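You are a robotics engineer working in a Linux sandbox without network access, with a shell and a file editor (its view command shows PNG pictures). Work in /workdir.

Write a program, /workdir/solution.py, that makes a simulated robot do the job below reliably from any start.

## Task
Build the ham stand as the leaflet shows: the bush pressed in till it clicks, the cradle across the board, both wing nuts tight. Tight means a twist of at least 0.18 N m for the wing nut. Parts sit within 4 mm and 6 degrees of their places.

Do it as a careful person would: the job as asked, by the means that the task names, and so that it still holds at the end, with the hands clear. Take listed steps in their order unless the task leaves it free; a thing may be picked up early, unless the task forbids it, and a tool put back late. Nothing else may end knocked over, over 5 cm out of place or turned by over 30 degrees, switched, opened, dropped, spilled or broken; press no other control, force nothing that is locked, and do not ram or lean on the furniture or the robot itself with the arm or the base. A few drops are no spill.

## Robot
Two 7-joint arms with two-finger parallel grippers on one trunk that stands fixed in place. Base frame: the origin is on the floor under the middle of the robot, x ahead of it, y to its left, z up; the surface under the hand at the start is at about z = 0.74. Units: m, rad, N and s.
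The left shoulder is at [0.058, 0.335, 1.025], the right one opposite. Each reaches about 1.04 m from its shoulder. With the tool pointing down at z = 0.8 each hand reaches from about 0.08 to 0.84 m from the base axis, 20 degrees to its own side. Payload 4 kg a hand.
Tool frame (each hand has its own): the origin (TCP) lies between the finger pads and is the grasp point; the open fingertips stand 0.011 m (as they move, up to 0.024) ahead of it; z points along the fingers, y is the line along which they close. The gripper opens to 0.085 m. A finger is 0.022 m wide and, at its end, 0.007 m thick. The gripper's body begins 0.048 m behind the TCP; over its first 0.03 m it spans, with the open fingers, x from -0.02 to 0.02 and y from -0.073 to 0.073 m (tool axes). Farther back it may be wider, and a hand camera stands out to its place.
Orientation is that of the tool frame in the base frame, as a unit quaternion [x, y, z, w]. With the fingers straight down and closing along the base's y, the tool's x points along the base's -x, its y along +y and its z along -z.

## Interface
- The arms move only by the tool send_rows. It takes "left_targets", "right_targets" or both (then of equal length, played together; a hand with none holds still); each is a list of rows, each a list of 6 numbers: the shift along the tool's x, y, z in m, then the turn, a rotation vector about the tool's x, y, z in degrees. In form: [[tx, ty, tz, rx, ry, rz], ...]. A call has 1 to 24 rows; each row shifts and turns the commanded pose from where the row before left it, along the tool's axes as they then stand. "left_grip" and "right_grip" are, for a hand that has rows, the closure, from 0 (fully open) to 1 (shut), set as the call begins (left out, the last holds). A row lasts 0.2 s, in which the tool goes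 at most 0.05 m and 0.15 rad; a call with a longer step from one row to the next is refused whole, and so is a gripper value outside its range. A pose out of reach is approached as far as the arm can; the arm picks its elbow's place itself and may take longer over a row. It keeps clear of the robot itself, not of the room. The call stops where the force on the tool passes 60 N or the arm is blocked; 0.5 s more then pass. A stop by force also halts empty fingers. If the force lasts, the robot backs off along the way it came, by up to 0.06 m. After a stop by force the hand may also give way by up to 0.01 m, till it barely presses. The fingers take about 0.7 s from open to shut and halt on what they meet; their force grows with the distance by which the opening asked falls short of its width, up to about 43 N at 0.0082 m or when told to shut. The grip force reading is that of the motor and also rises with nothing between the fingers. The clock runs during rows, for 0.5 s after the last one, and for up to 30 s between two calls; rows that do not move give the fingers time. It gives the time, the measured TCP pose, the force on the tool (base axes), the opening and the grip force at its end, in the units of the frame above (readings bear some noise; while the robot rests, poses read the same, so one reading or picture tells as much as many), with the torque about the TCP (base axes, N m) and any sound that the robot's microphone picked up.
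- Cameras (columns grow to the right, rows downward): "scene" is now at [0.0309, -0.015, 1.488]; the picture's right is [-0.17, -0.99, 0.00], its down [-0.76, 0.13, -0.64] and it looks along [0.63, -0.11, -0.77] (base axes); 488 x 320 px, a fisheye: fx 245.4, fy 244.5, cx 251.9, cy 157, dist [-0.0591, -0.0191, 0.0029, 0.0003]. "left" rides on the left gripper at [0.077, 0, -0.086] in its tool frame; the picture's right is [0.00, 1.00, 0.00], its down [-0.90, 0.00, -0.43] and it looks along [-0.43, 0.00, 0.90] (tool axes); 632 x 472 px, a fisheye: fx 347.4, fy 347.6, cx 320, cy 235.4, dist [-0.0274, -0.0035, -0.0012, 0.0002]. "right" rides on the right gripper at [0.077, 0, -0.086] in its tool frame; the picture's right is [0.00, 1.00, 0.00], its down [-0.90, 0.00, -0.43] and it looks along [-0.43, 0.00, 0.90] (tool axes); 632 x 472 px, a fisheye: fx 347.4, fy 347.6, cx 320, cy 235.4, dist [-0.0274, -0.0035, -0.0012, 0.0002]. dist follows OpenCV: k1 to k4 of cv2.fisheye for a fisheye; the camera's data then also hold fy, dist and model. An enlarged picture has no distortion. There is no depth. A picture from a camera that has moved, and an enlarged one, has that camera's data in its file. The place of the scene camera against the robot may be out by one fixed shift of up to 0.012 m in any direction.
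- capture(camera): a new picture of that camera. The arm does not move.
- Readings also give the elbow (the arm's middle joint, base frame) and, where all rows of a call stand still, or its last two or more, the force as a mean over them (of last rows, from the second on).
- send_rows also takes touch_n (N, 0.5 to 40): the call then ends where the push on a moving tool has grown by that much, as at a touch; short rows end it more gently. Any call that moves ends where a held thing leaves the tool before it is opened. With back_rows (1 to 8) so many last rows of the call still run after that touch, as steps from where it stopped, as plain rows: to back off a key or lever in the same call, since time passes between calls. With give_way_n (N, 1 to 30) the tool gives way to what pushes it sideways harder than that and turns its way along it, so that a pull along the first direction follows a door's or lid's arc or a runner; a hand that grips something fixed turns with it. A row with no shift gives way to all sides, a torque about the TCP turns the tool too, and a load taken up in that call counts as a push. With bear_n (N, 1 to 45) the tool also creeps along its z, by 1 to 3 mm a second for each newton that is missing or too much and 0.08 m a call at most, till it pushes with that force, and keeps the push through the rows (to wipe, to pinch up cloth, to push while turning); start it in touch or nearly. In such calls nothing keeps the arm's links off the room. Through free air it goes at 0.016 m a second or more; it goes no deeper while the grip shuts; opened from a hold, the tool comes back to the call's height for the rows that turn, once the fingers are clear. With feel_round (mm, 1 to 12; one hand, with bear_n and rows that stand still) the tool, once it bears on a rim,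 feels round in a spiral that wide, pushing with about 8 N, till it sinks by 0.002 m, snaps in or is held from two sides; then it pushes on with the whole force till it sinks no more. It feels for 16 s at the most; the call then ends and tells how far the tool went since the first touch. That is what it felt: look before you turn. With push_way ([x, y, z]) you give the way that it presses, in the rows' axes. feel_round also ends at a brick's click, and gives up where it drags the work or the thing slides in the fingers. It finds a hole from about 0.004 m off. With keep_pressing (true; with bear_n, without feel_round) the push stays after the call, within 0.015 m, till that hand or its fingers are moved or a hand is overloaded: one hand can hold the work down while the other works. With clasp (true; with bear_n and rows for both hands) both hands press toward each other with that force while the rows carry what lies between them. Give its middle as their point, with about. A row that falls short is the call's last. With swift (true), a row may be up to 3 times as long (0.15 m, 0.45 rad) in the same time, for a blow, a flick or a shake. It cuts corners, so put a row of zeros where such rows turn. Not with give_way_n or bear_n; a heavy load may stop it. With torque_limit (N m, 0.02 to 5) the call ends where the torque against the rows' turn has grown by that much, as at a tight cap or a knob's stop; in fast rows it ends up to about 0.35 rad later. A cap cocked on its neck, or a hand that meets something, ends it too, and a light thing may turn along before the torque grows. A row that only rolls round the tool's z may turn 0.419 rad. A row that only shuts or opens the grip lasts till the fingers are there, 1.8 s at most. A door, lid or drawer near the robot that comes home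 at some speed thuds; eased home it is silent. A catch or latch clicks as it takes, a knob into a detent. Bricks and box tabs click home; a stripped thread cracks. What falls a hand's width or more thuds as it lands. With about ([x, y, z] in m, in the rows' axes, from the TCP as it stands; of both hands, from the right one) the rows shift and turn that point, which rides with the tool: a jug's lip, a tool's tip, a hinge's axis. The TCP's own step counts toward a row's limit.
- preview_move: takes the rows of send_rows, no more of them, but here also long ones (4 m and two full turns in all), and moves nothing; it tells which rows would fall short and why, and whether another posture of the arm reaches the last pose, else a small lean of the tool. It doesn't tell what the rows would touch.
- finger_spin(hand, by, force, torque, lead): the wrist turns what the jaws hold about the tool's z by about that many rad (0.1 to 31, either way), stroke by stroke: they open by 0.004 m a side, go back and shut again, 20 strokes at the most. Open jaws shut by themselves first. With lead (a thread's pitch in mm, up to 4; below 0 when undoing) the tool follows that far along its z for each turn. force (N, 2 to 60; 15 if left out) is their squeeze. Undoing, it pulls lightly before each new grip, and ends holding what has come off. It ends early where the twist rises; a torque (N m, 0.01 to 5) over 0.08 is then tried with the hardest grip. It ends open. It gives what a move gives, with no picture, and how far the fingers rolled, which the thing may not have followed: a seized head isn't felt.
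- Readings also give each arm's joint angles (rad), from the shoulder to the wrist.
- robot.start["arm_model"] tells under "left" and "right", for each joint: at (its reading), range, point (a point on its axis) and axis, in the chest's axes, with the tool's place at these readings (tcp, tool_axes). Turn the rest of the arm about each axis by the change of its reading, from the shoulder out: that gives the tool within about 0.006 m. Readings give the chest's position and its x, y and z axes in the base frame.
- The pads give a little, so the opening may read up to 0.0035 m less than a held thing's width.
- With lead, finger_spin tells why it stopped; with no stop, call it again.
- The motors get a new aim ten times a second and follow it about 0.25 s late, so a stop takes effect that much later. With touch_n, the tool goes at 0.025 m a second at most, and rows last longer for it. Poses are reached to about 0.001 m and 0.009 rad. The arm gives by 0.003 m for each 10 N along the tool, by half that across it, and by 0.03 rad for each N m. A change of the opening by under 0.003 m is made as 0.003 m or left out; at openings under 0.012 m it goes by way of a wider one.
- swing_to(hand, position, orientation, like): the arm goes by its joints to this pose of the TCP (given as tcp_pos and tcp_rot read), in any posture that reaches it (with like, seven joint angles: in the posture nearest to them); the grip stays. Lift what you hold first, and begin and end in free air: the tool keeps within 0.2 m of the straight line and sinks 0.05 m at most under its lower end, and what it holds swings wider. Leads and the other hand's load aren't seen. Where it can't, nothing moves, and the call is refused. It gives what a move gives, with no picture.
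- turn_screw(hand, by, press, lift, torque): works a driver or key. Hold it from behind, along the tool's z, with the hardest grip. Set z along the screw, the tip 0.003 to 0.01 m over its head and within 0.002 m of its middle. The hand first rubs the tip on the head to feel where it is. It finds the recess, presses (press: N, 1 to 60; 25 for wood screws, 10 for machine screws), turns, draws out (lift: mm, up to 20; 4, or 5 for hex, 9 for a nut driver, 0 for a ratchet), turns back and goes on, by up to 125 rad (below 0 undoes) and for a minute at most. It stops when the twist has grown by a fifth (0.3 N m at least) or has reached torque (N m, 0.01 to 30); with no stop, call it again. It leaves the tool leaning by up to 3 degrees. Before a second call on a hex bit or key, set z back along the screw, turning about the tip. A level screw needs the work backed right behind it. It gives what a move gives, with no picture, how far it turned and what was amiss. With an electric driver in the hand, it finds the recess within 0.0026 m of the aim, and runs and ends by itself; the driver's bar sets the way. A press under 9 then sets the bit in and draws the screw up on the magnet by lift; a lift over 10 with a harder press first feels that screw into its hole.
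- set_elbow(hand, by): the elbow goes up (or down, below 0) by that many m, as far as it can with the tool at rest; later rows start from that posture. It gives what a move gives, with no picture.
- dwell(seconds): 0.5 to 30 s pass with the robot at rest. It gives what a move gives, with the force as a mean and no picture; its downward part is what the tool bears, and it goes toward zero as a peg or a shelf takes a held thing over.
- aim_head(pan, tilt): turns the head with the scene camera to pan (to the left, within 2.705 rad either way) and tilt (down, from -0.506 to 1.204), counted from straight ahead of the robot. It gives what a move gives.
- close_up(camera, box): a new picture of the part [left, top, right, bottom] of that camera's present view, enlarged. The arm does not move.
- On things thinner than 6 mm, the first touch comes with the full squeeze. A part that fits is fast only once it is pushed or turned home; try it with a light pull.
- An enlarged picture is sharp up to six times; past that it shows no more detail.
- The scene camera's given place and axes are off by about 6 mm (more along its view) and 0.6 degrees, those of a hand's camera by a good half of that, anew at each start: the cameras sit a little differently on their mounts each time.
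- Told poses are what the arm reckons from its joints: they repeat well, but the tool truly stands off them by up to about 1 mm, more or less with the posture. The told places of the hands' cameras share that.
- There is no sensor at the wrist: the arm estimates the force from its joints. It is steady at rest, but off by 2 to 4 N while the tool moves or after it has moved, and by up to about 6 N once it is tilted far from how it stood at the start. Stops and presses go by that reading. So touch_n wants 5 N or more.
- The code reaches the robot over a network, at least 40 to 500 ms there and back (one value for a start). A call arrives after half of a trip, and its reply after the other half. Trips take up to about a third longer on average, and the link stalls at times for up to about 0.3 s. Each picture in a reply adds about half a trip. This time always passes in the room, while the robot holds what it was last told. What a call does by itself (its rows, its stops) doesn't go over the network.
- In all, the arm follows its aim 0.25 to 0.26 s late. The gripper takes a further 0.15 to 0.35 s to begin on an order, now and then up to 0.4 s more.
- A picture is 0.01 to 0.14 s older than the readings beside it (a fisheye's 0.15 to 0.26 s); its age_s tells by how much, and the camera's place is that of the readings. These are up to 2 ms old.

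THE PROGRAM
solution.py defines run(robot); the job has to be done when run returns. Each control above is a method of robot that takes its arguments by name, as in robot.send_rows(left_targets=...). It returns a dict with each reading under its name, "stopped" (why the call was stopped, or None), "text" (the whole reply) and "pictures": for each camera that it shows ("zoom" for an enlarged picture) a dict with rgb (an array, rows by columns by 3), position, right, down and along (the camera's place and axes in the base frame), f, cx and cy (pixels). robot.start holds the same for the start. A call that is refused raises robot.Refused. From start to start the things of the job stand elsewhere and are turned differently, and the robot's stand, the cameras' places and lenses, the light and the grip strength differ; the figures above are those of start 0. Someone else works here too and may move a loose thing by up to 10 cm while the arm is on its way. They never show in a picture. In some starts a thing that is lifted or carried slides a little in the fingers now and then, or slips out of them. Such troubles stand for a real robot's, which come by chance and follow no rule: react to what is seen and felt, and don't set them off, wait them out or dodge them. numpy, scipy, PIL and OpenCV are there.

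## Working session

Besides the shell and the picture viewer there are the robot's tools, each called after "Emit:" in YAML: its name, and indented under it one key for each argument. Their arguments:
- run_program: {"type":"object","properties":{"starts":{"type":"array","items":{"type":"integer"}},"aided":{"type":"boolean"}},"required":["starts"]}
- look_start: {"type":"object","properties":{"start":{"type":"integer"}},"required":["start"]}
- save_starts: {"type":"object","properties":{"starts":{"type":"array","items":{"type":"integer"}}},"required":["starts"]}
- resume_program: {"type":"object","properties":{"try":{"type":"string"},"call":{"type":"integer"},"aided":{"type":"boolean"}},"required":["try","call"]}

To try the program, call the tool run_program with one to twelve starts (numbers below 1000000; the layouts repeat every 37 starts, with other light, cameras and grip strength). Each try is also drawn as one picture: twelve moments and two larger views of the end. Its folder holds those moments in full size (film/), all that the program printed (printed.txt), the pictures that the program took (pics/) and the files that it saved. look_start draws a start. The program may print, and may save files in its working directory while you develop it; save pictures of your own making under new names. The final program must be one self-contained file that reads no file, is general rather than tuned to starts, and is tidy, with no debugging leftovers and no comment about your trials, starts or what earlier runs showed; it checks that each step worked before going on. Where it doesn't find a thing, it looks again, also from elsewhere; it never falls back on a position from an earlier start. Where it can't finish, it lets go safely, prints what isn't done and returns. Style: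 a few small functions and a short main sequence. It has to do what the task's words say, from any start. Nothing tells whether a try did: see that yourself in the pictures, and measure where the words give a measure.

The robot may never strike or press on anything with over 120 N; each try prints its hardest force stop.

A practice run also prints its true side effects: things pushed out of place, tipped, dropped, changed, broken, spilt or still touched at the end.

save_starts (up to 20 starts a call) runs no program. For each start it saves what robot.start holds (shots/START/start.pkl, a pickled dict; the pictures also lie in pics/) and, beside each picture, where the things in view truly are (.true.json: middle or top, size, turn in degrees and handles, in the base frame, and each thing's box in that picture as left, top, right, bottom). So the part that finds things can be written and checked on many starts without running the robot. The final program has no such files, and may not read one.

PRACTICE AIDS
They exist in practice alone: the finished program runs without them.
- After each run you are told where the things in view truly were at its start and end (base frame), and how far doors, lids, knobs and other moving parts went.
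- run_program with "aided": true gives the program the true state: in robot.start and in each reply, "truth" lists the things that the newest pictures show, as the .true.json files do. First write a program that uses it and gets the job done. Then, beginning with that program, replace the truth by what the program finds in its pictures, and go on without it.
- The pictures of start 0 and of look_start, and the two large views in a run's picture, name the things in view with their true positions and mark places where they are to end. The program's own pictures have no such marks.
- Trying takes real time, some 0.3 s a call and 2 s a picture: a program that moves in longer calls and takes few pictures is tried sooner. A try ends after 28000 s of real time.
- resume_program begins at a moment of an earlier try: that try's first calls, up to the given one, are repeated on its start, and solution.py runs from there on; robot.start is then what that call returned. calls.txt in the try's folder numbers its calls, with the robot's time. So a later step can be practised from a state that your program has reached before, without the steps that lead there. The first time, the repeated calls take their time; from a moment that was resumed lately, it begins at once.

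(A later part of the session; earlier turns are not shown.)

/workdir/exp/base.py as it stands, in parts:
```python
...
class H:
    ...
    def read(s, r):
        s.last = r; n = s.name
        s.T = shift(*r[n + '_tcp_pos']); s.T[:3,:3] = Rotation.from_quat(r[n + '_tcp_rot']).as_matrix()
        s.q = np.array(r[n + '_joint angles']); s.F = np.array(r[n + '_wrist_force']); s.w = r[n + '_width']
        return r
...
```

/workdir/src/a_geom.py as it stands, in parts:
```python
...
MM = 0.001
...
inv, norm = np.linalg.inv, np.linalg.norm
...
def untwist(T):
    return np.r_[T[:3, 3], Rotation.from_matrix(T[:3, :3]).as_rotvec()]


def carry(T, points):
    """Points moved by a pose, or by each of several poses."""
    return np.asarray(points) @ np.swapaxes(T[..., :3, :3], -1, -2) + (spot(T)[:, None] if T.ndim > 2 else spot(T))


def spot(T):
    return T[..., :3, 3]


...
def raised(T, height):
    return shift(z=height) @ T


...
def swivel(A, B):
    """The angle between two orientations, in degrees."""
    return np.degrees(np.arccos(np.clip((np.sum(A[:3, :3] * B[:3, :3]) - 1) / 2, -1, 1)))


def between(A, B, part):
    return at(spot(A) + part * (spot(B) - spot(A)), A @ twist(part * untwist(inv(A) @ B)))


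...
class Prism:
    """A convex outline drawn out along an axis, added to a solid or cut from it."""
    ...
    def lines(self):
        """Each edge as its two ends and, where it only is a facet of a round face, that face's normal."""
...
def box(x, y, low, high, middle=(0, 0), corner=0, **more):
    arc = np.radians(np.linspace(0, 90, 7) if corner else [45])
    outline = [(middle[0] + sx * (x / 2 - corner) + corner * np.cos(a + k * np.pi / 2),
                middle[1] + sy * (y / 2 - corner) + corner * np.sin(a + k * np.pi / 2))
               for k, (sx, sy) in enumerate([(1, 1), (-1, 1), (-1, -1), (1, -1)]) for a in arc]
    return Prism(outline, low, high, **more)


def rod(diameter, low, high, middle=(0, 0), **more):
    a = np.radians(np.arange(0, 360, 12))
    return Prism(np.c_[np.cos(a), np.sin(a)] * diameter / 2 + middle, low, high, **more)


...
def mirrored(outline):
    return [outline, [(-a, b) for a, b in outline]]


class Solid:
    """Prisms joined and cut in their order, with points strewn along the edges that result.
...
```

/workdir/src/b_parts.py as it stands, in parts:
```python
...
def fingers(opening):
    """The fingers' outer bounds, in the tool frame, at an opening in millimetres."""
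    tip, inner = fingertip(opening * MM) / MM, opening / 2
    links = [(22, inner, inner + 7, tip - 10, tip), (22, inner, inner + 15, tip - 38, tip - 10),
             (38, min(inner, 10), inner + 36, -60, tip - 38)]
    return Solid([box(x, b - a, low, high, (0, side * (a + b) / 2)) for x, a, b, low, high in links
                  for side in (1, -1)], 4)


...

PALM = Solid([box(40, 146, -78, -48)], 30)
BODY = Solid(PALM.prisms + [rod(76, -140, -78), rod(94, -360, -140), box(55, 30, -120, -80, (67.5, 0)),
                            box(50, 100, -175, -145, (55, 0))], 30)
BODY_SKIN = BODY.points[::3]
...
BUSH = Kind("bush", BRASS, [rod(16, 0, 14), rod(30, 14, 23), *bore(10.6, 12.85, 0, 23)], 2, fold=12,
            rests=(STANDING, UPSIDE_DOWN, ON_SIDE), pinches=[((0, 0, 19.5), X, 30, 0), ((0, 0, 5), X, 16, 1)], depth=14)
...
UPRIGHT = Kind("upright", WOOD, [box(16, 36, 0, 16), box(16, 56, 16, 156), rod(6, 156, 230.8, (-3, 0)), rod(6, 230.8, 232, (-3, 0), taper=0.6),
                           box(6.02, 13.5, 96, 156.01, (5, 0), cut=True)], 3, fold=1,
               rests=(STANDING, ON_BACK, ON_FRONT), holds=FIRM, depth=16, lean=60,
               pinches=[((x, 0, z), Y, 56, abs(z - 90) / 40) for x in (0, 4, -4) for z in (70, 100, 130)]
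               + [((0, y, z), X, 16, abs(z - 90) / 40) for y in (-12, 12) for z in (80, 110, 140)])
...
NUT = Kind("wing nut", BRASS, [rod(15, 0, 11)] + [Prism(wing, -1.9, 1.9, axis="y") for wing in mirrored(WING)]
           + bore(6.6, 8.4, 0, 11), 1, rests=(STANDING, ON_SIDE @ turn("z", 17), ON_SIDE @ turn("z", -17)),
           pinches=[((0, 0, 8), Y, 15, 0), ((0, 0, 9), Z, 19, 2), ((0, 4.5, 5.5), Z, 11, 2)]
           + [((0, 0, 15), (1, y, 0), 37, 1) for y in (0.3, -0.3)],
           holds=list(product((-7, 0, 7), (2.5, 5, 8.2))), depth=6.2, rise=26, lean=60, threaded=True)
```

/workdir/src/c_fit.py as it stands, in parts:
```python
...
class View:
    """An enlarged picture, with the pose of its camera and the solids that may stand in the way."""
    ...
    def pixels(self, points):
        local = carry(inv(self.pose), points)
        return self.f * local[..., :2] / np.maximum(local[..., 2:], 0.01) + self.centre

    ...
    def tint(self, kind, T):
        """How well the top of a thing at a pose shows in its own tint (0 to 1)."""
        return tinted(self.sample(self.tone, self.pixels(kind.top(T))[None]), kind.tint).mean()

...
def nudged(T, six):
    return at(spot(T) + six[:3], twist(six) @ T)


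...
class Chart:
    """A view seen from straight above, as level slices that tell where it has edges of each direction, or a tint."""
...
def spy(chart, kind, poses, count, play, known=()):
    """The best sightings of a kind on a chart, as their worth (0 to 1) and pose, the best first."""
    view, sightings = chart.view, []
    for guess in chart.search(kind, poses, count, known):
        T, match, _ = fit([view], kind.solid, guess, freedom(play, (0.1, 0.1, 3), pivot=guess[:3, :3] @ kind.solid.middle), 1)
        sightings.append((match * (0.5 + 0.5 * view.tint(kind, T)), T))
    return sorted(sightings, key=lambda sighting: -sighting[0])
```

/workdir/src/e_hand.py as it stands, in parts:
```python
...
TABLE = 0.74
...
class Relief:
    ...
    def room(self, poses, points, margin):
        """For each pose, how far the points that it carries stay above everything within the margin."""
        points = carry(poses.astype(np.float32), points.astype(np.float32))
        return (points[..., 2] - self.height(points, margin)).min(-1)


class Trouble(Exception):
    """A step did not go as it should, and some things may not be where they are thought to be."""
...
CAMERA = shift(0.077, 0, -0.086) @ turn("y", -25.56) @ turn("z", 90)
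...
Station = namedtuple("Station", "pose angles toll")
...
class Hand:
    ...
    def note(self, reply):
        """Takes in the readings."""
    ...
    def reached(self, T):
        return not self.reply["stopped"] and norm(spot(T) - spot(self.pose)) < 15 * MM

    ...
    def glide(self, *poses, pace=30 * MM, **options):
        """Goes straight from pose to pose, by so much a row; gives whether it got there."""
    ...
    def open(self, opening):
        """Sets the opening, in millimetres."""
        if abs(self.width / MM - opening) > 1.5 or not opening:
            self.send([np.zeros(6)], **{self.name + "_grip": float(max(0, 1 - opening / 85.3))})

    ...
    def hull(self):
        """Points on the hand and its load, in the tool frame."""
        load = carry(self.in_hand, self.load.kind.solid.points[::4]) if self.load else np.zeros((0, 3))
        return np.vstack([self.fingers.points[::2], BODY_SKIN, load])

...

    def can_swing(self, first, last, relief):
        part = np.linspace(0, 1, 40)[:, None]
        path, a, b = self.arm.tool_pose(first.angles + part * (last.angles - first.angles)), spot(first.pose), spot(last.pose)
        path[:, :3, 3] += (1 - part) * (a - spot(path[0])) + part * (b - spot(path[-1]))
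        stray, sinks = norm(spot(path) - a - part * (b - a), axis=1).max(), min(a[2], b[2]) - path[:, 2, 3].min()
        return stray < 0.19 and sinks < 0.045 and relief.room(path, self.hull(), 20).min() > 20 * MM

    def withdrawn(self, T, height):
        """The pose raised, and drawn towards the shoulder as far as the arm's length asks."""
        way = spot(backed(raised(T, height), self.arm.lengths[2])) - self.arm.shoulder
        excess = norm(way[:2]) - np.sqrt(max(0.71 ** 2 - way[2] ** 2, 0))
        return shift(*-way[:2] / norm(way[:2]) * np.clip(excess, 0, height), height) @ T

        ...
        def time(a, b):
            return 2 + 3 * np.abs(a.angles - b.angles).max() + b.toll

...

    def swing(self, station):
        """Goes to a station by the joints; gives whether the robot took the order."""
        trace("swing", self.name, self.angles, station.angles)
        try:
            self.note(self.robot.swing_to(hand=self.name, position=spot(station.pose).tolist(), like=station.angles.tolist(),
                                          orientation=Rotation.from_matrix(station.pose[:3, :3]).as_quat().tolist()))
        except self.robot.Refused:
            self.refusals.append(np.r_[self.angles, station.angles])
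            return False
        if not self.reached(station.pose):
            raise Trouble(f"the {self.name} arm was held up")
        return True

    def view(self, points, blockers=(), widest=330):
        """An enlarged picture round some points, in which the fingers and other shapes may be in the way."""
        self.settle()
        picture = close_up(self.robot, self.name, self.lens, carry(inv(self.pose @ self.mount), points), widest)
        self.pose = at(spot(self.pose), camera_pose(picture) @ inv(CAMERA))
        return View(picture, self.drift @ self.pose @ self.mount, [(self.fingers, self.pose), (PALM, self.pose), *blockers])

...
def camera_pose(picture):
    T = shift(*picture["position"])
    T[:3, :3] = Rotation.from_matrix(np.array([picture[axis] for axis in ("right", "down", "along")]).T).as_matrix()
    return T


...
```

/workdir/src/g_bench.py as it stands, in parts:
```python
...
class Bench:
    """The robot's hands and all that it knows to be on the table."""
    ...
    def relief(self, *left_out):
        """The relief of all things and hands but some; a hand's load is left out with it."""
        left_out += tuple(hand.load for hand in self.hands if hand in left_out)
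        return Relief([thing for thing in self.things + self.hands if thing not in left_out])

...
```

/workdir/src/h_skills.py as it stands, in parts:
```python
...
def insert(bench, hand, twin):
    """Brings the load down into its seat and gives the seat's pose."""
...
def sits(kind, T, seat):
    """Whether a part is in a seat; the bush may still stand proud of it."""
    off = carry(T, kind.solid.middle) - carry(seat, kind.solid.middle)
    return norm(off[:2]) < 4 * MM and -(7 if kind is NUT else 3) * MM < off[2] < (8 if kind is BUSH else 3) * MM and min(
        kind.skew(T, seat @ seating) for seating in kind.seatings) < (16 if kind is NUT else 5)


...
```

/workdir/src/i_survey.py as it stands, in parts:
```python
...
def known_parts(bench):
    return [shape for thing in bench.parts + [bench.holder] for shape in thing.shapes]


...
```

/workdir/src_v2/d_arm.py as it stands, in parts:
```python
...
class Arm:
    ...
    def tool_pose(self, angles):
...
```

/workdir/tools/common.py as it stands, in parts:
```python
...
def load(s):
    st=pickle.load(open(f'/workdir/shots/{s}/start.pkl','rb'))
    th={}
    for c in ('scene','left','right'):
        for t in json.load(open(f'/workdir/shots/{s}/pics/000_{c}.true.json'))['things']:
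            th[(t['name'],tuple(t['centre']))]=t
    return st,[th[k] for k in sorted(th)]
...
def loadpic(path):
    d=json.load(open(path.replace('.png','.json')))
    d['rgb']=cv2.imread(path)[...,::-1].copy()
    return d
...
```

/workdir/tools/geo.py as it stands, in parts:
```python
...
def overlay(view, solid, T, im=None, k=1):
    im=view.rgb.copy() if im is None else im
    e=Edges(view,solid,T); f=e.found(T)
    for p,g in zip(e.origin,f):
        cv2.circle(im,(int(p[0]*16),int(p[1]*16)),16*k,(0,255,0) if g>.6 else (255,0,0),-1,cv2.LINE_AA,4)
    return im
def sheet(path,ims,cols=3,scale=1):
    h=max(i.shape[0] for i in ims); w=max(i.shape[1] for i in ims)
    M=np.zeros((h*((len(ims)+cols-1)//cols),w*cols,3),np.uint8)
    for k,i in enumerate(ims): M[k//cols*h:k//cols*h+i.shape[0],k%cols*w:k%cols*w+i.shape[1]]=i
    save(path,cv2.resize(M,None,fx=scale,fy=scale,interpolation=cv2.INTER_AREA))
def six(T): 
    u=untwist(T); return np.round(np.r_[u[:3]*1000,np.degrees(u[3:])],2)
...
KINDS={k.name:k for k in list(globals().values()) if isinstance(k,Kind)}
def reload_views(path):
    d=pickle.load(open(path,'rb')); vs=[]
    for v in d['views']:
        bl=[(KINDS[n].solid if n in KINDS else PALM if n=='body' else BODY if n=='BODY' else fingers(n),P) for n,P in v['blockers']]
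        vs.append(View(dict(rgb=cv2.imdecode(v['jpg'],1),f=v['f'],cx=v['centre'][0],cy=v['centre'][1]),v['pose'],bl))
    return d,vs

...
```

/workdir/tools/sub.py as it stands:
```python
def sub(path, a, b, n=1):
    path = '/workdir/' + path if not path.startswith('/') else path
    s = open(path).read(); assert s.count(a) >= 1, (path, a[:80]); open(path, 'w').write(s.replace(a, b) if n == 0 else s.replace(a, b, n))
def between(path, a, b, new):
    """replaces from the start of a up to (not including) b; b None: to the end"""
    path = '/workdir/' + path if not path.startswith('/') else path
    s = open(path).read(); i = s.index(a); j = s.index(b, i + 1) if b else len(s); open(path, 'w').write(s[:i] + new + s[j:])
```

View /workdir/view/a.png

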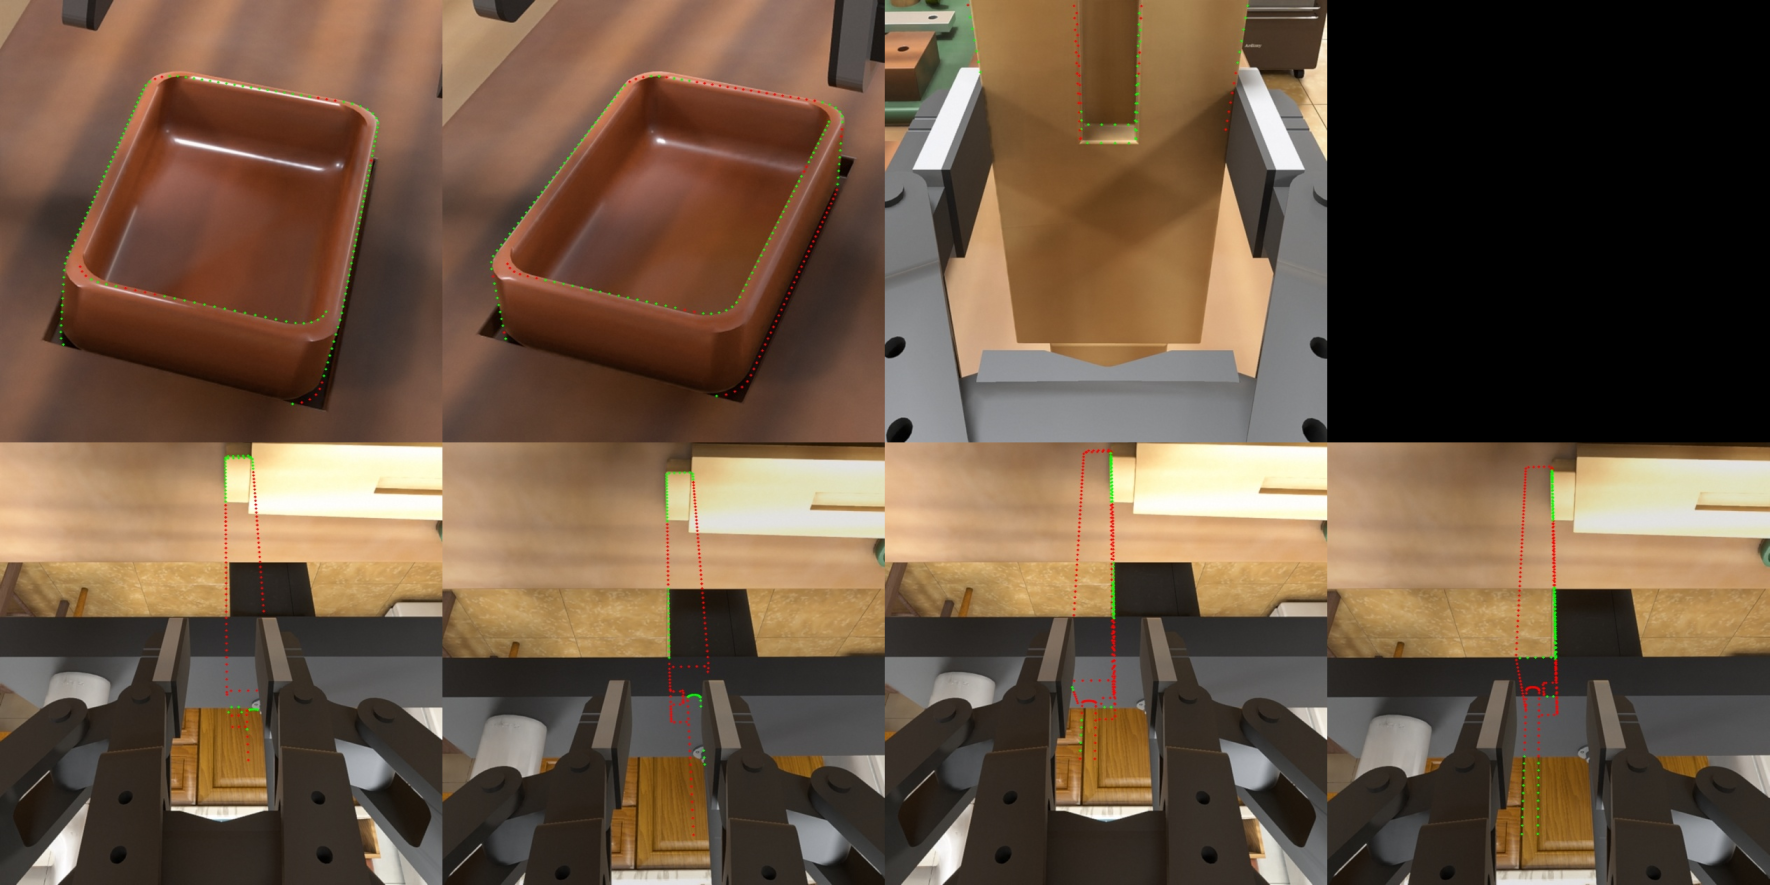

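```bash
cd /workdir; ls runs/030_start5/pics | tail -24 | tr '\n' ' '; python3 - <<'E'
import cv2,numpy as np,glob
fs=sorted(glob.glob('runs/030_start5/pics/*zoom*.png'))[-8:-2]; print(fs)
ims=[cv2.resize(cv2.imread(f),(500,500),interpolation=cv2.INTER_AREA) for f in fs]
cv2.imwrite('view/a.png',np.vstack([np.hstack(ims[:3]),np.hstack(ims[3:6])]))
E
```

```text
387_zoom.json 387_zoom.png 390_zoom.json 390_zoom.png 395_zoom.json 395_zoom.png 398_zoom.json 398_zoom.png 403_zoom.json 403_zoom.png 406_zoom.json 406_zoom.png 409_zoom.json 409_zoom.png 414_zoom.json 414_zoom.png 419_zoom.json 419_zoom.png 424_zoom.json 424_zoom.png 427_zoom.json 427_zoom.png 431_zoom.json 431_zoom.png ['runs/030_start5/pics/403_zoom.png', 'runs/030_start5/pics/406_zoom.png', 'runs/030_start5/pics/409_zoom.png', 'runs/030_start5/pics/414_zoom.png', 'runs/030_start5/pics/419_zoom.png', 'runs/030_start5/pics/424_zoom.png']
```

View /workdir/view/a.png

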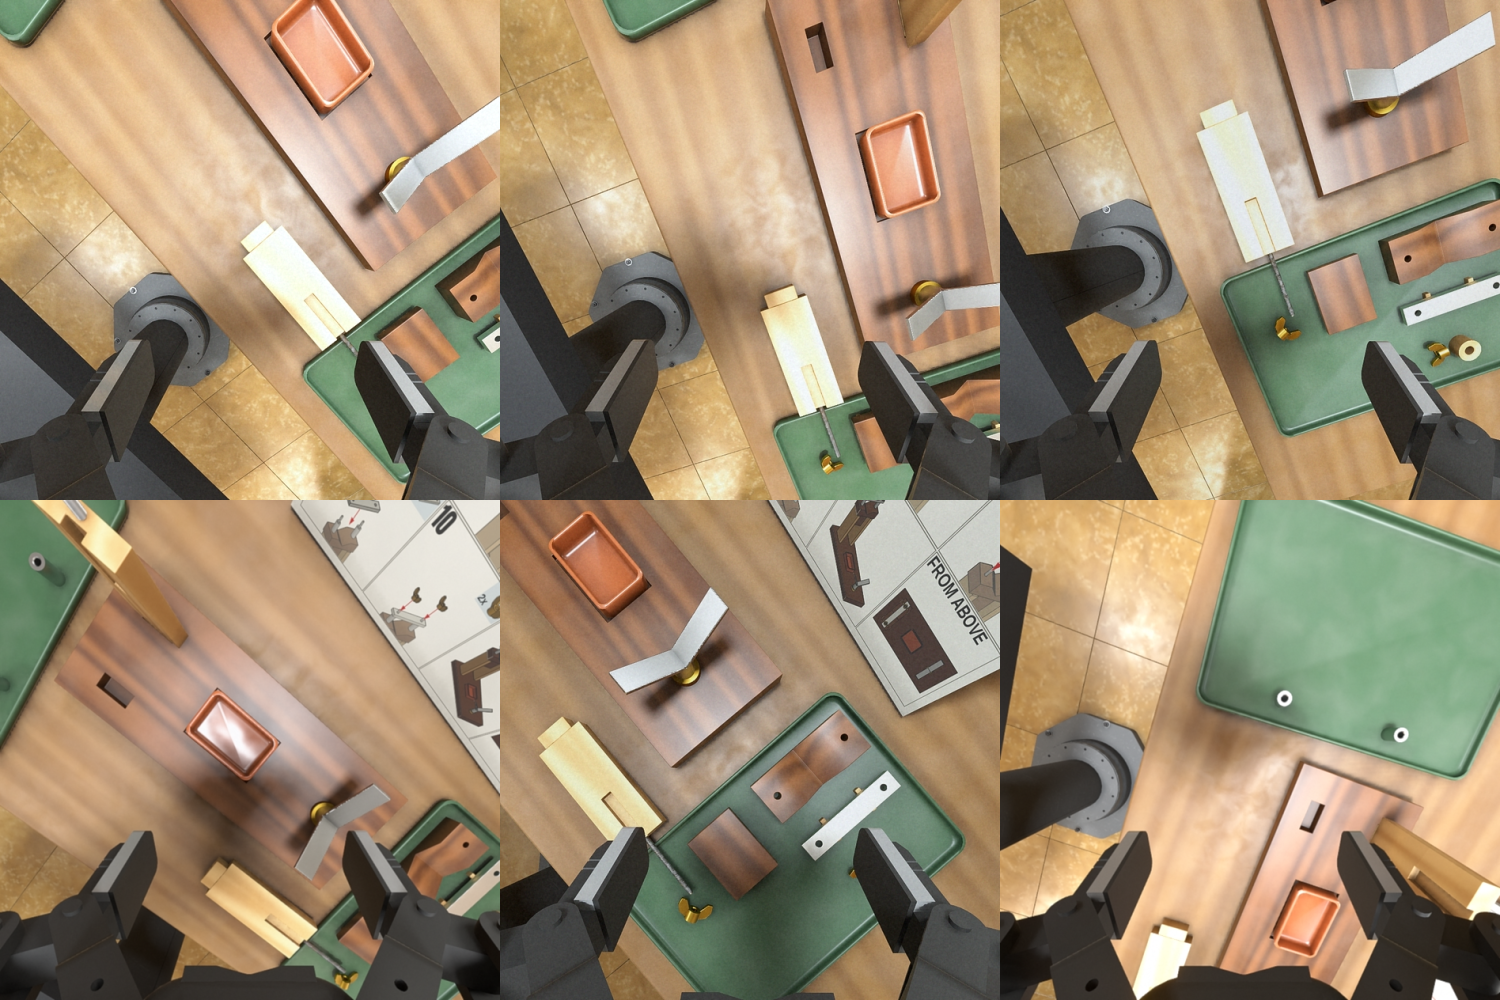

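```bash
cd /workdir; cat tools/geo.py; ls tools; cat > /tmp/fv.py <<'E'
exec(open('/workdir/tools/geo.py').read())
import pickle
def loadv(f):
    d=pickle.load(open(f,'rb')); vs=[]
    for v in d['views']:
        bl=[(PALM if n=='body' else BODY if n=='BODY' else fingers(n) if not isinstance(n,str) else KINDS[n].solid,P) for n,P in v['blockers']]
        vs.append(View(dict(rgb=cv2.imdecode(v['jpg'],1),f=v['f'],cx=v['centre'][0],cy=v['centre'][1]),v['pose'],bl))
    return d,vs
if __name__=='__main__':
  ims=[]
  for f in ['030_start5/v095','030_start5/v087','030_start5/v069','030_start5/v005']:
    d,vs=loadv('/workdir/runs/'+f+'.pkl'); v=vs[0]; im=v.rgb.copy()
    for s,P in v.blockers[:2]:
        for pr in s.prisms:
            for a,b,_ in pr.lines():
                p=v.pixels(carry(P,np.array([a,b]))); cv2.line(im,tuple(p[0].astype(int)),tuple(p[1].astype(int)),(255,0,0) if s is PALM else (0,255,255),1,cv2.LINE_AA)
    ims.append(im[...,::-1])
  cv2.imwrite('/workdir/view/a.png',np.vstack([np.hstack(ims[:2]),np.hstack(ims[2:])]))
E
python3 /tmp/fv.py
```

```text
import sys, time, pickle, glob; sys.path.insert(0,'/workdir/tools')
from common import loadpic, save, load
for _f in sorted(glob.glob('/workdir/src/[a-y]_*.py')): exec(compile(open(_f).read(),_f,'exec'))
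np.set_printoptions(suppress=True,linewidth=160,precision=3)
def camera_pose(picture):
    T = shift(*picture["position"]); u, _, v = np.linalg.svd(np.array([picture[k] for k in ("right", "down", "along")]).T); T[:3, :3] = u @ v
    return T
def overlay(view, solid, T, im=None, k=1):
    im=view.rgb.copy() if im is None else im
    e=Edges(view,solid,T); f=e.found(T)
    for p,g in zip(e.origin,f):
        cv2.circle(im,(int(p[0]*16),int(p[1]*16)),16*k,(0,255,0) if g>.6 else (255,0,0),-1,cv2.LINE_AA,4)
    return im
def sheet(path,ims,cols=3,scale=1):
    h=max(i.shape[0] for i in ims); w=max(i.shape[1] for i in ims)
    M=np.zeros((h*((len(ims)+cols-1)//cols),w*cols,3),np.uint8)
    for k,i in enumerate(ims): M[k//cols*h:k//cols*h+i.shape[0],k%cols*w:k%cols*w+i.shape[1]]=i
    save(path,cv2.resize(M,None,fx=scale,fy=scale,interpolation=cv2.INTER_AREA))
def six(T): 
    u=untwist(T); return np.round(np.r_[u[:3]*1000,np.degrees(u[3:])],2)
def shape_fit(make,params,views,poses,tie,fixed=(),rounds=4,reach=2*MM):
    """joint Gauss-Newton over shape parameters; views is a list of view groups, each group with its own pose"""
    from scipy.spatial import cKDTree
    params=dict(params); poses=list(poses); guess=list(poses)
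    names=[k for k in params if k not in fixed]
    for it in range(rounds):
        S=make(**params)
        poses=[fit(vs,S,T,tie)[0] for vs,T,g in zip(views,poses,guess)]
        alt=[make(**{**params,k:params[k]+0.04}) for k in names]
        A=np.eye(len(names))/ (2.0)**2; b=np.zeros(len(names))
        for vs,T,g in zip(views,poses,guess):
            Hpp=tie.copy(); Hps=0; Hss=0; bs=0; bp=np.zeros(6)
            for v in vs:
                e=Edges(v,S,T); gap,sure,lever=e.pulls(T,max(reach/2*0.55**it,0.2*MM))
                idx=cKDTree(S.points).query(e.points)[1]; cols=[]
                for a in alt:
                    d,j=cKDTree(np.c_[a.points,np.abs(a.tangents)*3*MM]).query(np.c_[e.points,np.abs(S.tangents[idx])*3*MM])
                    dp=a.points[j]-e.points; t=S.tangents[idx]; dp-=t*np.sum(dp*t,1)[:,None]
                    dp[norm(dp,axis=1)>0.1*MM]=0
                    cols.append(np.sum((dp@T[:3,:3].T)*lever[:,:3],1)/0.04)
                Js=np.array(cols).T; w=sure*40/max(len(gap),40)/(0.15*MM)**2
                Hpp=Hpp+lever.T@(lever*w[:,None]); Hps=Hps+lever.T@(Js*w[:,None]); Hss=Hss+Js.T@(Js*w[:,None])
                bp=bp+lever.T@(w*gap); bs=bs+Js.T@(w*gap)
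            A+=Hss-Hps.T@np.linalg.solve(Hpp,Hps); b+=bs-Hps.T@np.linalg.solve(Hpp,bp)
        d=np.linalg.solve(A,b); sd=np.sqrt(np.diag(inv(A)))
        for k,x in zip(names,d): params[k]+=x
    print({k:'%.2f±%.2f'%(params[k],s) for k,s in zip(names,sd)})
    S=make(**params)
    res=[fit(vs,S,T,tie) for vs,T,g in zip(views,poses,guess)]
    for r,g in zip(res,guess): print('   match %.2f'%r[1],'d',np.round((spot(r[0])-spot(g))*1000,1),np.round(np.degrees(untwist(r[0]@inv(g))[3:]),2))
    return [overlay(v,S,r[0]) for vs,r in zip(views,res) for v in vs]
KINDS={k.name:k for k in list(globals().values()) if isinstance(k,Kind)}
def reload_views(path):
    d=pickle.load(open(path,'rb')); vs=[]
    for v in d['views']:
        bl=[(KINDS[n].solid if n in KINDS else PALM if n=='body' else BODY if n=='BODY' else fingers(n),P) for n,P in v['blockers']]
        vs.append(View(dict(rgb=cv2.imdecode(v['jpg'],1),f=v['f'],cx=v['centre'][0],cy=v['centre'][1]),v['pose'],bl))
    return d,vs

def trace(*a): pass
b.sh
bench_measure.py
build.sh
cmp.py
common.py
geo.py
lay.py
lg.sh
mock.py
mont.py
pics.py
plan_test.py
res.sh
sub.py
truth.py
```

View /workdir/view/a.png

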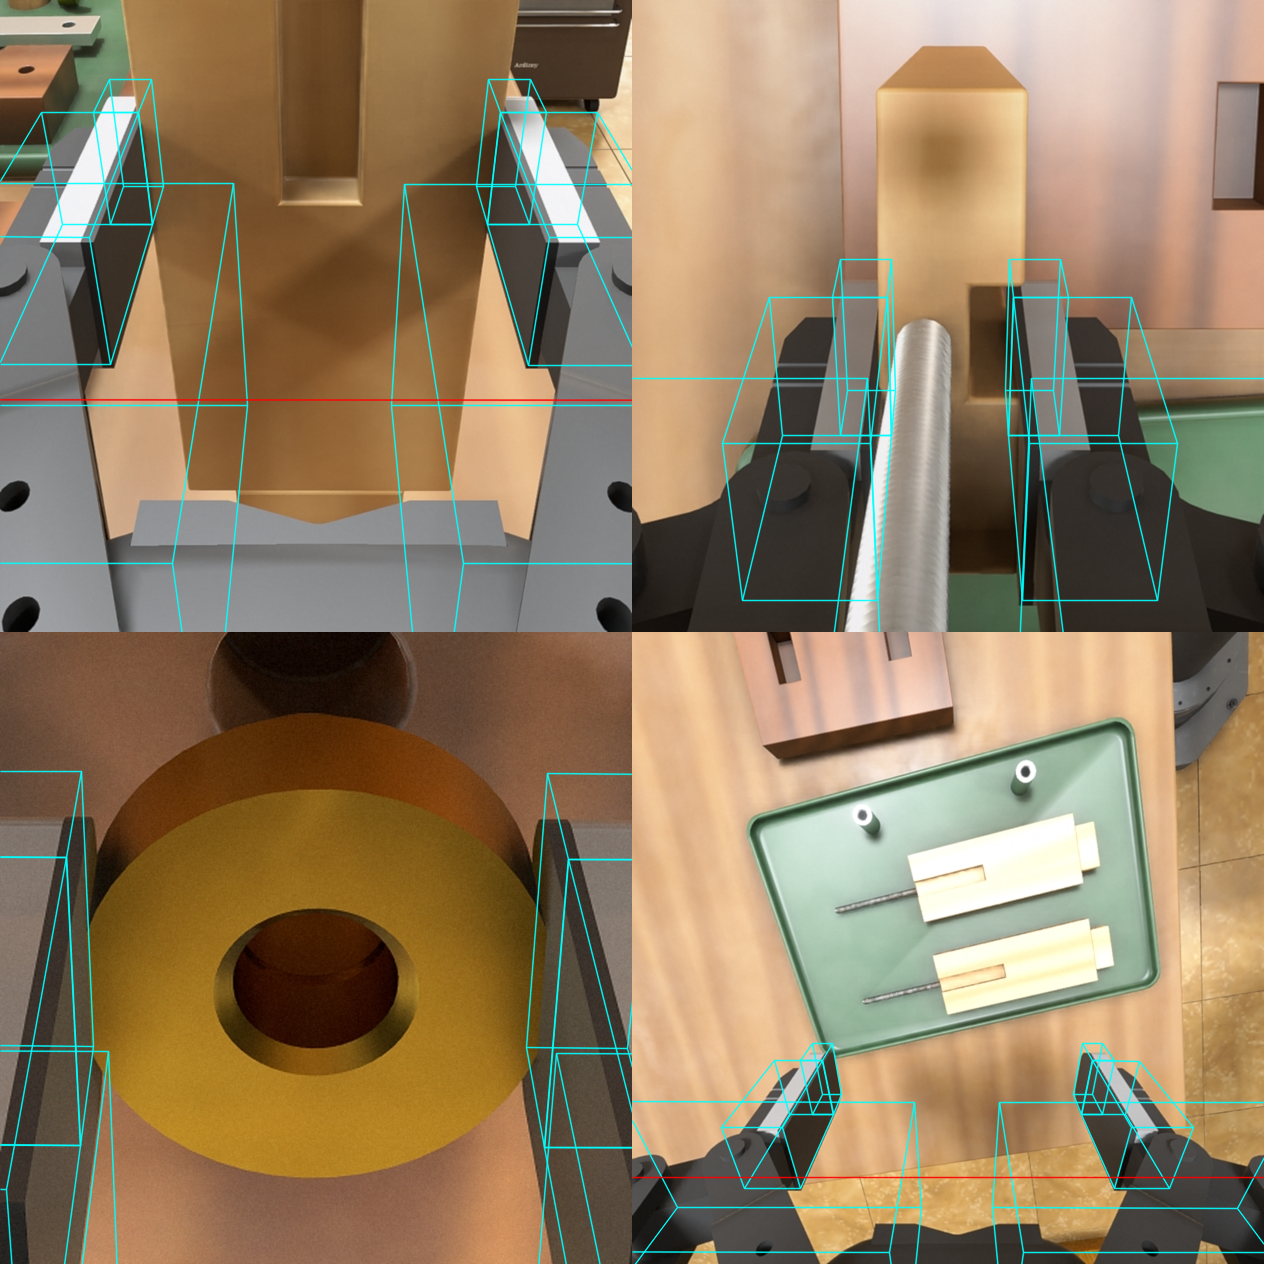

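```bash
cd /workdir; cat > /tmp/fv2.py <<'E'
exec(open('/workdir/tools/geo.py').read())
def yz(f,px,x=19):
    d,vs=reload_views('/workdir/runs/'+f+'.pkl'); v=vs[0]; P=inv(v.blockers[0][1])@v.pose
    for p in px:
        r=P[:3,:3]@np.r_[(np.array(p)-v.centre)/v.f,1]; q=spot(P)+r*(x*MM-P[0,3])/r[0]; print(f,p,q*1000, d['views'][0]['blockers'][0][0])
yz('030_start5/v095',[(70,310),(88,395),(118,625),(140,500),(500,500),(320,523),(120,540)])
yz('030_start5/v095',[(140,500),(320,523)],10)
yz('030_start5/v005',[(130,505),(150,625),(270,593),(340,600),(20,570),(60,510)])
yz('030_start5/v087',[(220,490),(225,625),(110,470),(10,520)])
E
python3 /tmp/fv2.py
```

```text
030_start5/v095 (70, 310) [ 19.    -23.618 -37.538] 56
030_start5/v095 (88, 395) [ 19.    -19.386 -46.776] 56
030_start5/v095 (118, 625) [ 19.    -12.835 -63.704] 56
030_start5/v095 (140, 500) [ 19.    -13.131 -55.638] 56
030_start5/v095 (500, 500) [ 19.     13.413 -55.618] 56
030_start5/v095 (320, 523) [ 19.      0.143 -57.286] 56
030_start5/v095 (120, 540) [ 19.    -13.94  -58.466] 56
030_start5/v095 (140, 500) [ 10.    -15.254 -49.934] 56
030_start5/v095 (320, 523) [ 10.      0.133 -51.844] 56
030_start5/v005 (130, 505) [ 19.    -40.323 -37.75 ] 85
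030_start5/v005 (150, 625) [ 19.    -25.866 -60.664] 85
030_start5/v005 (270, 593) [ 19.     -8.766 -55.913] 85
030_start5/v005 (340, 600) [ 19.      2.415 -57.006] 85
030_start5/v005 (20, 570) [ 19.    -51.901 -52.03 ] 85
030_start5/v005 (60, 510) [ 19.    -53.906 -39.072] 85
030_start5/v087 (220, 490) [ 19.     -8.088 -29.5  ] 16
030_start5/v087 (225, 625) [ 19.     -6.475 -43.009] 16
030_start5/v087 (110, 470) [ 19.    -17.697 -27.084] 16
030_start5/v087 (10, 520) [ 19.    -24.543 -32.916] 16
```

```bash
cd /workdir; python3 - <<'E'
import sys; sys.path.insert(0,'tools')
from sub import *
sub('src/a_geom.py','''    links = [(22, inner, inner + 7, tip - 10, tip), (22, inner, inner + 15, tip - 38, tip - 10),
             (38, min(inner, 10), inner + 36, -60, tip - 38)]
    return Solid([box(x, b - a, low, high, (0, side * (a + b) / 2)) for x, a, b, low, high in links
                  for side in (1, -1)], 4)
''','''    pads = [box(22, thick, low, high, (0, side * (inner + thick / 2)))
            for thick, low, high in ((7, tip - 10, tip), (15, tip - 38, tip - 10)) for side in (1, -1)]
    link = [(inner, tip - 38), (inner + 22, tip - 38), (inner + 36, -60), (0.3 * inner + 4, -60)]
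    return Solid(pads + [Prism(outline, -19, 19, "x") for outline in mirrored(link)], 4)
''')
sub('src/a_geom.py','''PALM = Solid([box(40, 146, -78, -48)], 30)
BODY = Solid(PALM.prisms + [rod(76, -140, -78), rod(94, -360, -140), box(55, 30, -120, -80, (67.5, 0)),
                            box(50, 100, -175, -145, (55, 0))], 30)''','''PALM = Solid([box(40, 146, -78, -56)], 30)
BODY = Solid([box(40, 146, -78, -48), rod(76, -140, -78), rod(94, -360, -140), box(55, 30, -120, -80, (67.5, 0)),
              box(50, 100, -175, -145, (55, 0))], 30)''')
between('src/e_hand.py','    def can_swing(self','    def withdrawn(','''    def arc(self, first, last, count):
        """The tool's poses while the joints turn evenly from one station to another."""
        part = np.linspace(0, 1, count)[:, None]
        path = self.arm.tool_pose(first.angles + part * (last.angles - first.angles))
        ends = [np.r_[spot(T) - spot(P), untwist(T @ inv(P))[3:]] for T, P in ((first.pose, path[0]), (last.pose, path[-1]))]
        return np.array([nudged(T, mend) for T, mend in zip(path, (1 - part) * ends[0] + part * ends[1])])

    def can_swing(self, first, last, relief):
        path = self.arc(first, last, 30)
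        stray = norm(spot(path) - np.linspace(spot(first.pose), spot(last.pose), 30), axis=1).max()
        sinks = path[[0, -1], 2, 3].min() - path[:, 2, 3].min()
        return stray < 0.19 and sinks < 0.045 and relief.room(path, self.hull(), 20).min() > 20 * MM

''')
between('src/e_hand.py','    def swing(self, station)','    def view(self','''    def swing(self, station):
        """Goes to a station by the joints or, where the robot declines that, along the same arc; gives whether it got there."""
        trace("swing", self.name, self.angles, station.angles)
        start = Station(self.pose, self.angles, 0)
        try:
            self.note(self.robot.swing_to(hand=self.name, position=spot(station.pose).tolist(), like=station.angles.tolist(),
                                          orientation=Rotation.from_matrix(station.pose[:3, :3]).as_quat().tolist()))
        except self.robot.Refused:
            self.glide(*self.arc(start, station, int(np.abs(station.angles - start.angles).max() / 0.1) + 2)[1:])
            trace("arc", self.angles, six(inv(station.pose) @ self.pose), self.reply["stopped"])
        if self.reply["stopped"]:
            raise Trouble(f"the {self.name} arm was held up")
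        if self.reached(station.pose) and swivel(self.pose, station.pose) < 5:
            return True
        self.refusals.append(np.r_[start.angles, station.angles])
        return False

''')
sub('src/h_skills.py','-(7 if kind is NUT else 3) * MM < off[2] < (8 if kind is BUSH else 3) * MM','-(7 if kind is NUT else 4) * MM < off[2] < (8 if kind is BUSH else 4) * MM')
E
cat tools/common.py | head -30; cat > /tmp/se.py <<'E'
exec(open('/workdir/tools/geo.py').read())
import json
def trace(*a): pass
def picview(run,n,bench):
    p=loadpic(glob.glob('/workdir/runs/%s*/pics/%03d_zoom.png'%(run,n))[0]); C=camera_pose(p); T=C@inv(CAMERA)
    return T,p
def state(run,n):
    st=pickle.load(open(glob.glob('/workdir/runs/%s*/state_%d.pkl'%(run,n))[0],'rb'))
    class R: Refused=KeyError
    r=R(); r.start=st['start']; bench=Bench(r)
    for h,s in zip(bench.hands,st['hands']): h.mount,h.pose,h.angles,h.width=s['mount'],s['pose'],s['angles'],s['width']
    for t,(p,f,g) in zip(bench.things,st['things']): t.pose,t.seated,t.fast=p,f,g
    return bench
if __name__=='__main__':
  bench=state('030_start5',323); bench.parts[4].pose=None; ims=[]
  for n in (403,406,409):
    T,p=picview('030_start5',n,bench); v=View(p,T@bench.hands[1].mount,[(fingers(85),T),(PALM,T)])
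    ray=v.pose[:3,:3]@np.r_[(np.array([316,316])-v.centre)/v.f,1]; c=spot(v.pose)+ray*(TABLE-v.pose[2,3])/ray[2]; c=np.r_[spot(v.pose)[:2],TABLE]; print(c)
    chart=Chart(v,c,0.27,1.2*MM); kind=UPRIGHT; t0=time.time()
    lays=[raised(T,h*MM) for T in kind.lays(3) for h in (6,)]
    r=spy(chart,kind,lays,10,3,known_parts(bench)); print(time.time()-t0)
    for w,T in r[:4]: print('  %.2f'%w,v.tint(kind,T),carry(T,kind.solid.middle)*1000,T[:3,2])
    ims.append(overlay(v,kind.solid,r[0][1]))
  sheet('/workdir/view/a.png',ims,3,0.7)
E
python3 /tmp/se.py
```

```text
import pickle, json, numpy as np, cv2
def load(s):
    st=pickle.load(open(f'/workdir/shots/{s}/start.pkl','rb'))
    th={}
    for c in ('scene','left','right'):
        for t in json.load(open(f'/workdir/shots/{s}/pics/000_{c}.true.json'))['things']:
            th[(t['name'],tuple(t['centre']))]=t
    return st,[th[k] for k in sorted(th)]
def project(pic,P):
    P=np.asarray(P,float); d=P-np.asarray(pic['position'])
    x=d@np.asarray(pic['right']); y=d@np.asarray(pic['down']); z=d@np.asarray(pic['along'])
    if pic.get('model')=='fisheye':
        r=np.hypot(x,y); th=np.arctan2(r,z); k=pic['dist']
        td=th*(1+k[0]*th**2+k[1]*th**4+k[2]*th**6+k[3]*th**8)
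        s=td/np.maximum(r,1e-9)
        return np.stack([pic['f']*x*s+pic['cx'],pic.get('fy',pic['f'])*y*s+pic['cy']],-1)
    return np.stack([pic['f']*x/z+pic['cx'],pic.get('fy',pic['f'])*y/z+pic['cy']],-1)
def ortho(pic,c,z,half=(0.2,0.15),res=0.001):
    xs=c[0]+half[0]-np.arange(int(2*half[0]/res))*res
    ys=c[1]+half[1]-np.arange(int(2*half[1]/res))*res
    X,Y=np.meshgrid(xs,ys,indexing='ij')
    uv=project(pic,np.stack([X,Y,np.full_like(X,z)],-1)).astype(np.float32)
    return cv2.remap(np.ascontiguousarray(pic['rgb']),uv[...,0],uv[...,1],cv2.INTER_CUBIC)
def loadpic(path):
    d=json.load(open(path.replace('.png','.json')))
    d['rgb']=cv2.imread(path)[...,::-1].copy()
    return d
def save(path,rgb): cv2.imwrite(path,np.ascontiguousarray(rgb[...,::-1]))
[0.471 0.099 0.74 ]
27.572036027908325
  0.45 1.0 [502.967  80.869 857.542] [-0.  0.  1.]
  0.41 0.9735537 [514.898  82.751 857.917] [ 0. -0.  1.]
  0.39 1.0 [510.954  82.045 859.419] [0.001 0.    1.   ]
  0.39 1.0 [520.684  83.506 858.435] [0. 0. 1.]
[0.47  0.171 0.74 ]
27.739609956741333
  0.38 1.0 [511.331 137.567 868.118] [0. 0. 1.]
  0.38 1.0 [516.901 134.342 867.537] [0. 0. 1.]
  0.37 1.0 [518.005 135.736 866.308] [ 0. -0.  1.]
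  0.36 1.0 [501.36  214.827 858.825] [-0.001  0.     1.   ]
[ 0.472 -0.029  0.74 ]
27.47513747215271
  0.43 1.0 [511.642  -4.663 856.777] [-0.  0.  1.]
  0.40 0.959946 [520.237  -8.827 860.096] [0. 0. 1.]
  0.39 1.0 [515.111  -9.058 859.214] [-0.  0.  1.]
  0.38 1.0 [516.323  -7.641 858.19 ] [-0.  0.  1.]Traceback (most recent call last):
  File "<stdin>", line 3, in <module>
  File "/workdir/tools/sub.py", line 3, in sub
    s = open(path).read(); assert s.count(a) >= 1, (path, a[:80]); open(path, 'w').write(s.replace(a, b) if n == 0 else s.replace(a, b, n))
                                  ^^^^^^^^^^^^^^^
AssertionError: ('/workdir/src/a_geom.py', '    links = [(22, inner, inner + 7, tip - 10, tip), (22, inner, inner + 15, tip ')
```

View /workdir/view/a.png

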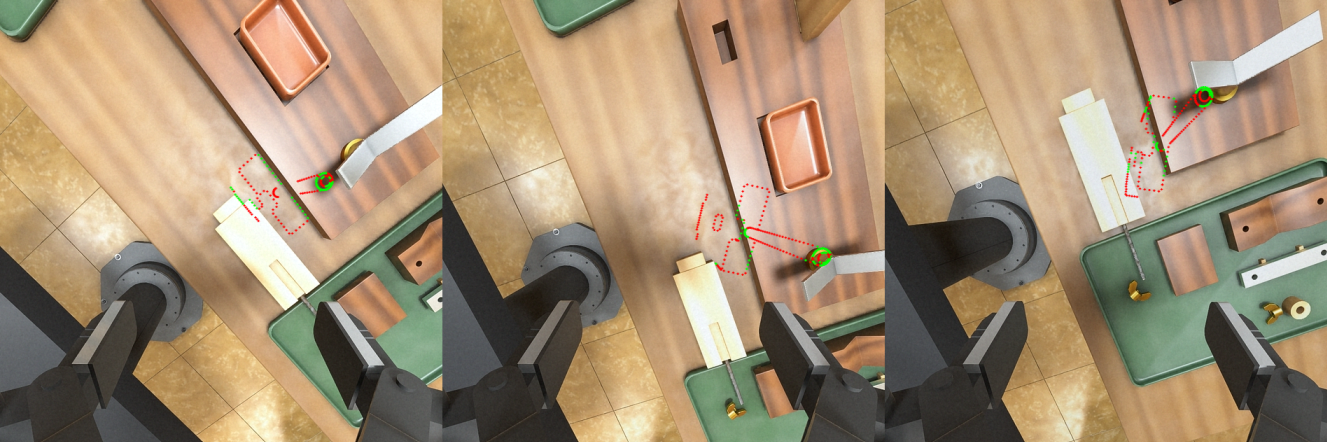

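```bash
cd /workdir; grep -n "links = " -A4 src/a_geom.py; cat tools/sub.py; grep -n "lays(\|spy(" src/*.py tools/*.py
```

```text
def sub(path, a, b, n=1):
    path = '/workdir/' + path if not path.startswith('/') else path
    s = open(path).read(); assert s.count(a) >= 1, (path, a[:80]); open(path, 'w').write(s.replace(a, b) if n == 0 else s.replace(a, b, n))
def between(path, a, b, new):
    """replaces from the start of a up to (not including) b; b None: to the end"""
    path = '/workdir/' + path if not path.startswith('/') else path
    s = open(path).read(); i = s.index(a); j = s.index(b, i + 1) if b else len(s); open(path, 'w').write(s[:i] + new + s[j:])
src/b_parts.py:64:    def lays(self, step):
src/c_fit.py:248:def spy(chart, kind, poses, count, play, known=()):
src/f_plan.py:82:    stops = [shift(board.pose[0, 3] - 0.15, y, TABLE) @ lay for y in sides for lay in kind.lays(30)]
src/i_survey.py:18:        worth, T = spy(Chart(view, centre, 0.2 + kind.solid.size / 2, 3 * MM), kind, kind.lays(4), 6, 8)[0]
src/i_survey.py:72:        lays = [raised(T, height * MM) for T in kind.lays(np.clip(0.4 / kind.solid.size, 3, 15))
src/i_survey.py:75:        for worth, guess in spy(chart, kind, lays, 10, 3, known_parts(bench)):
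```

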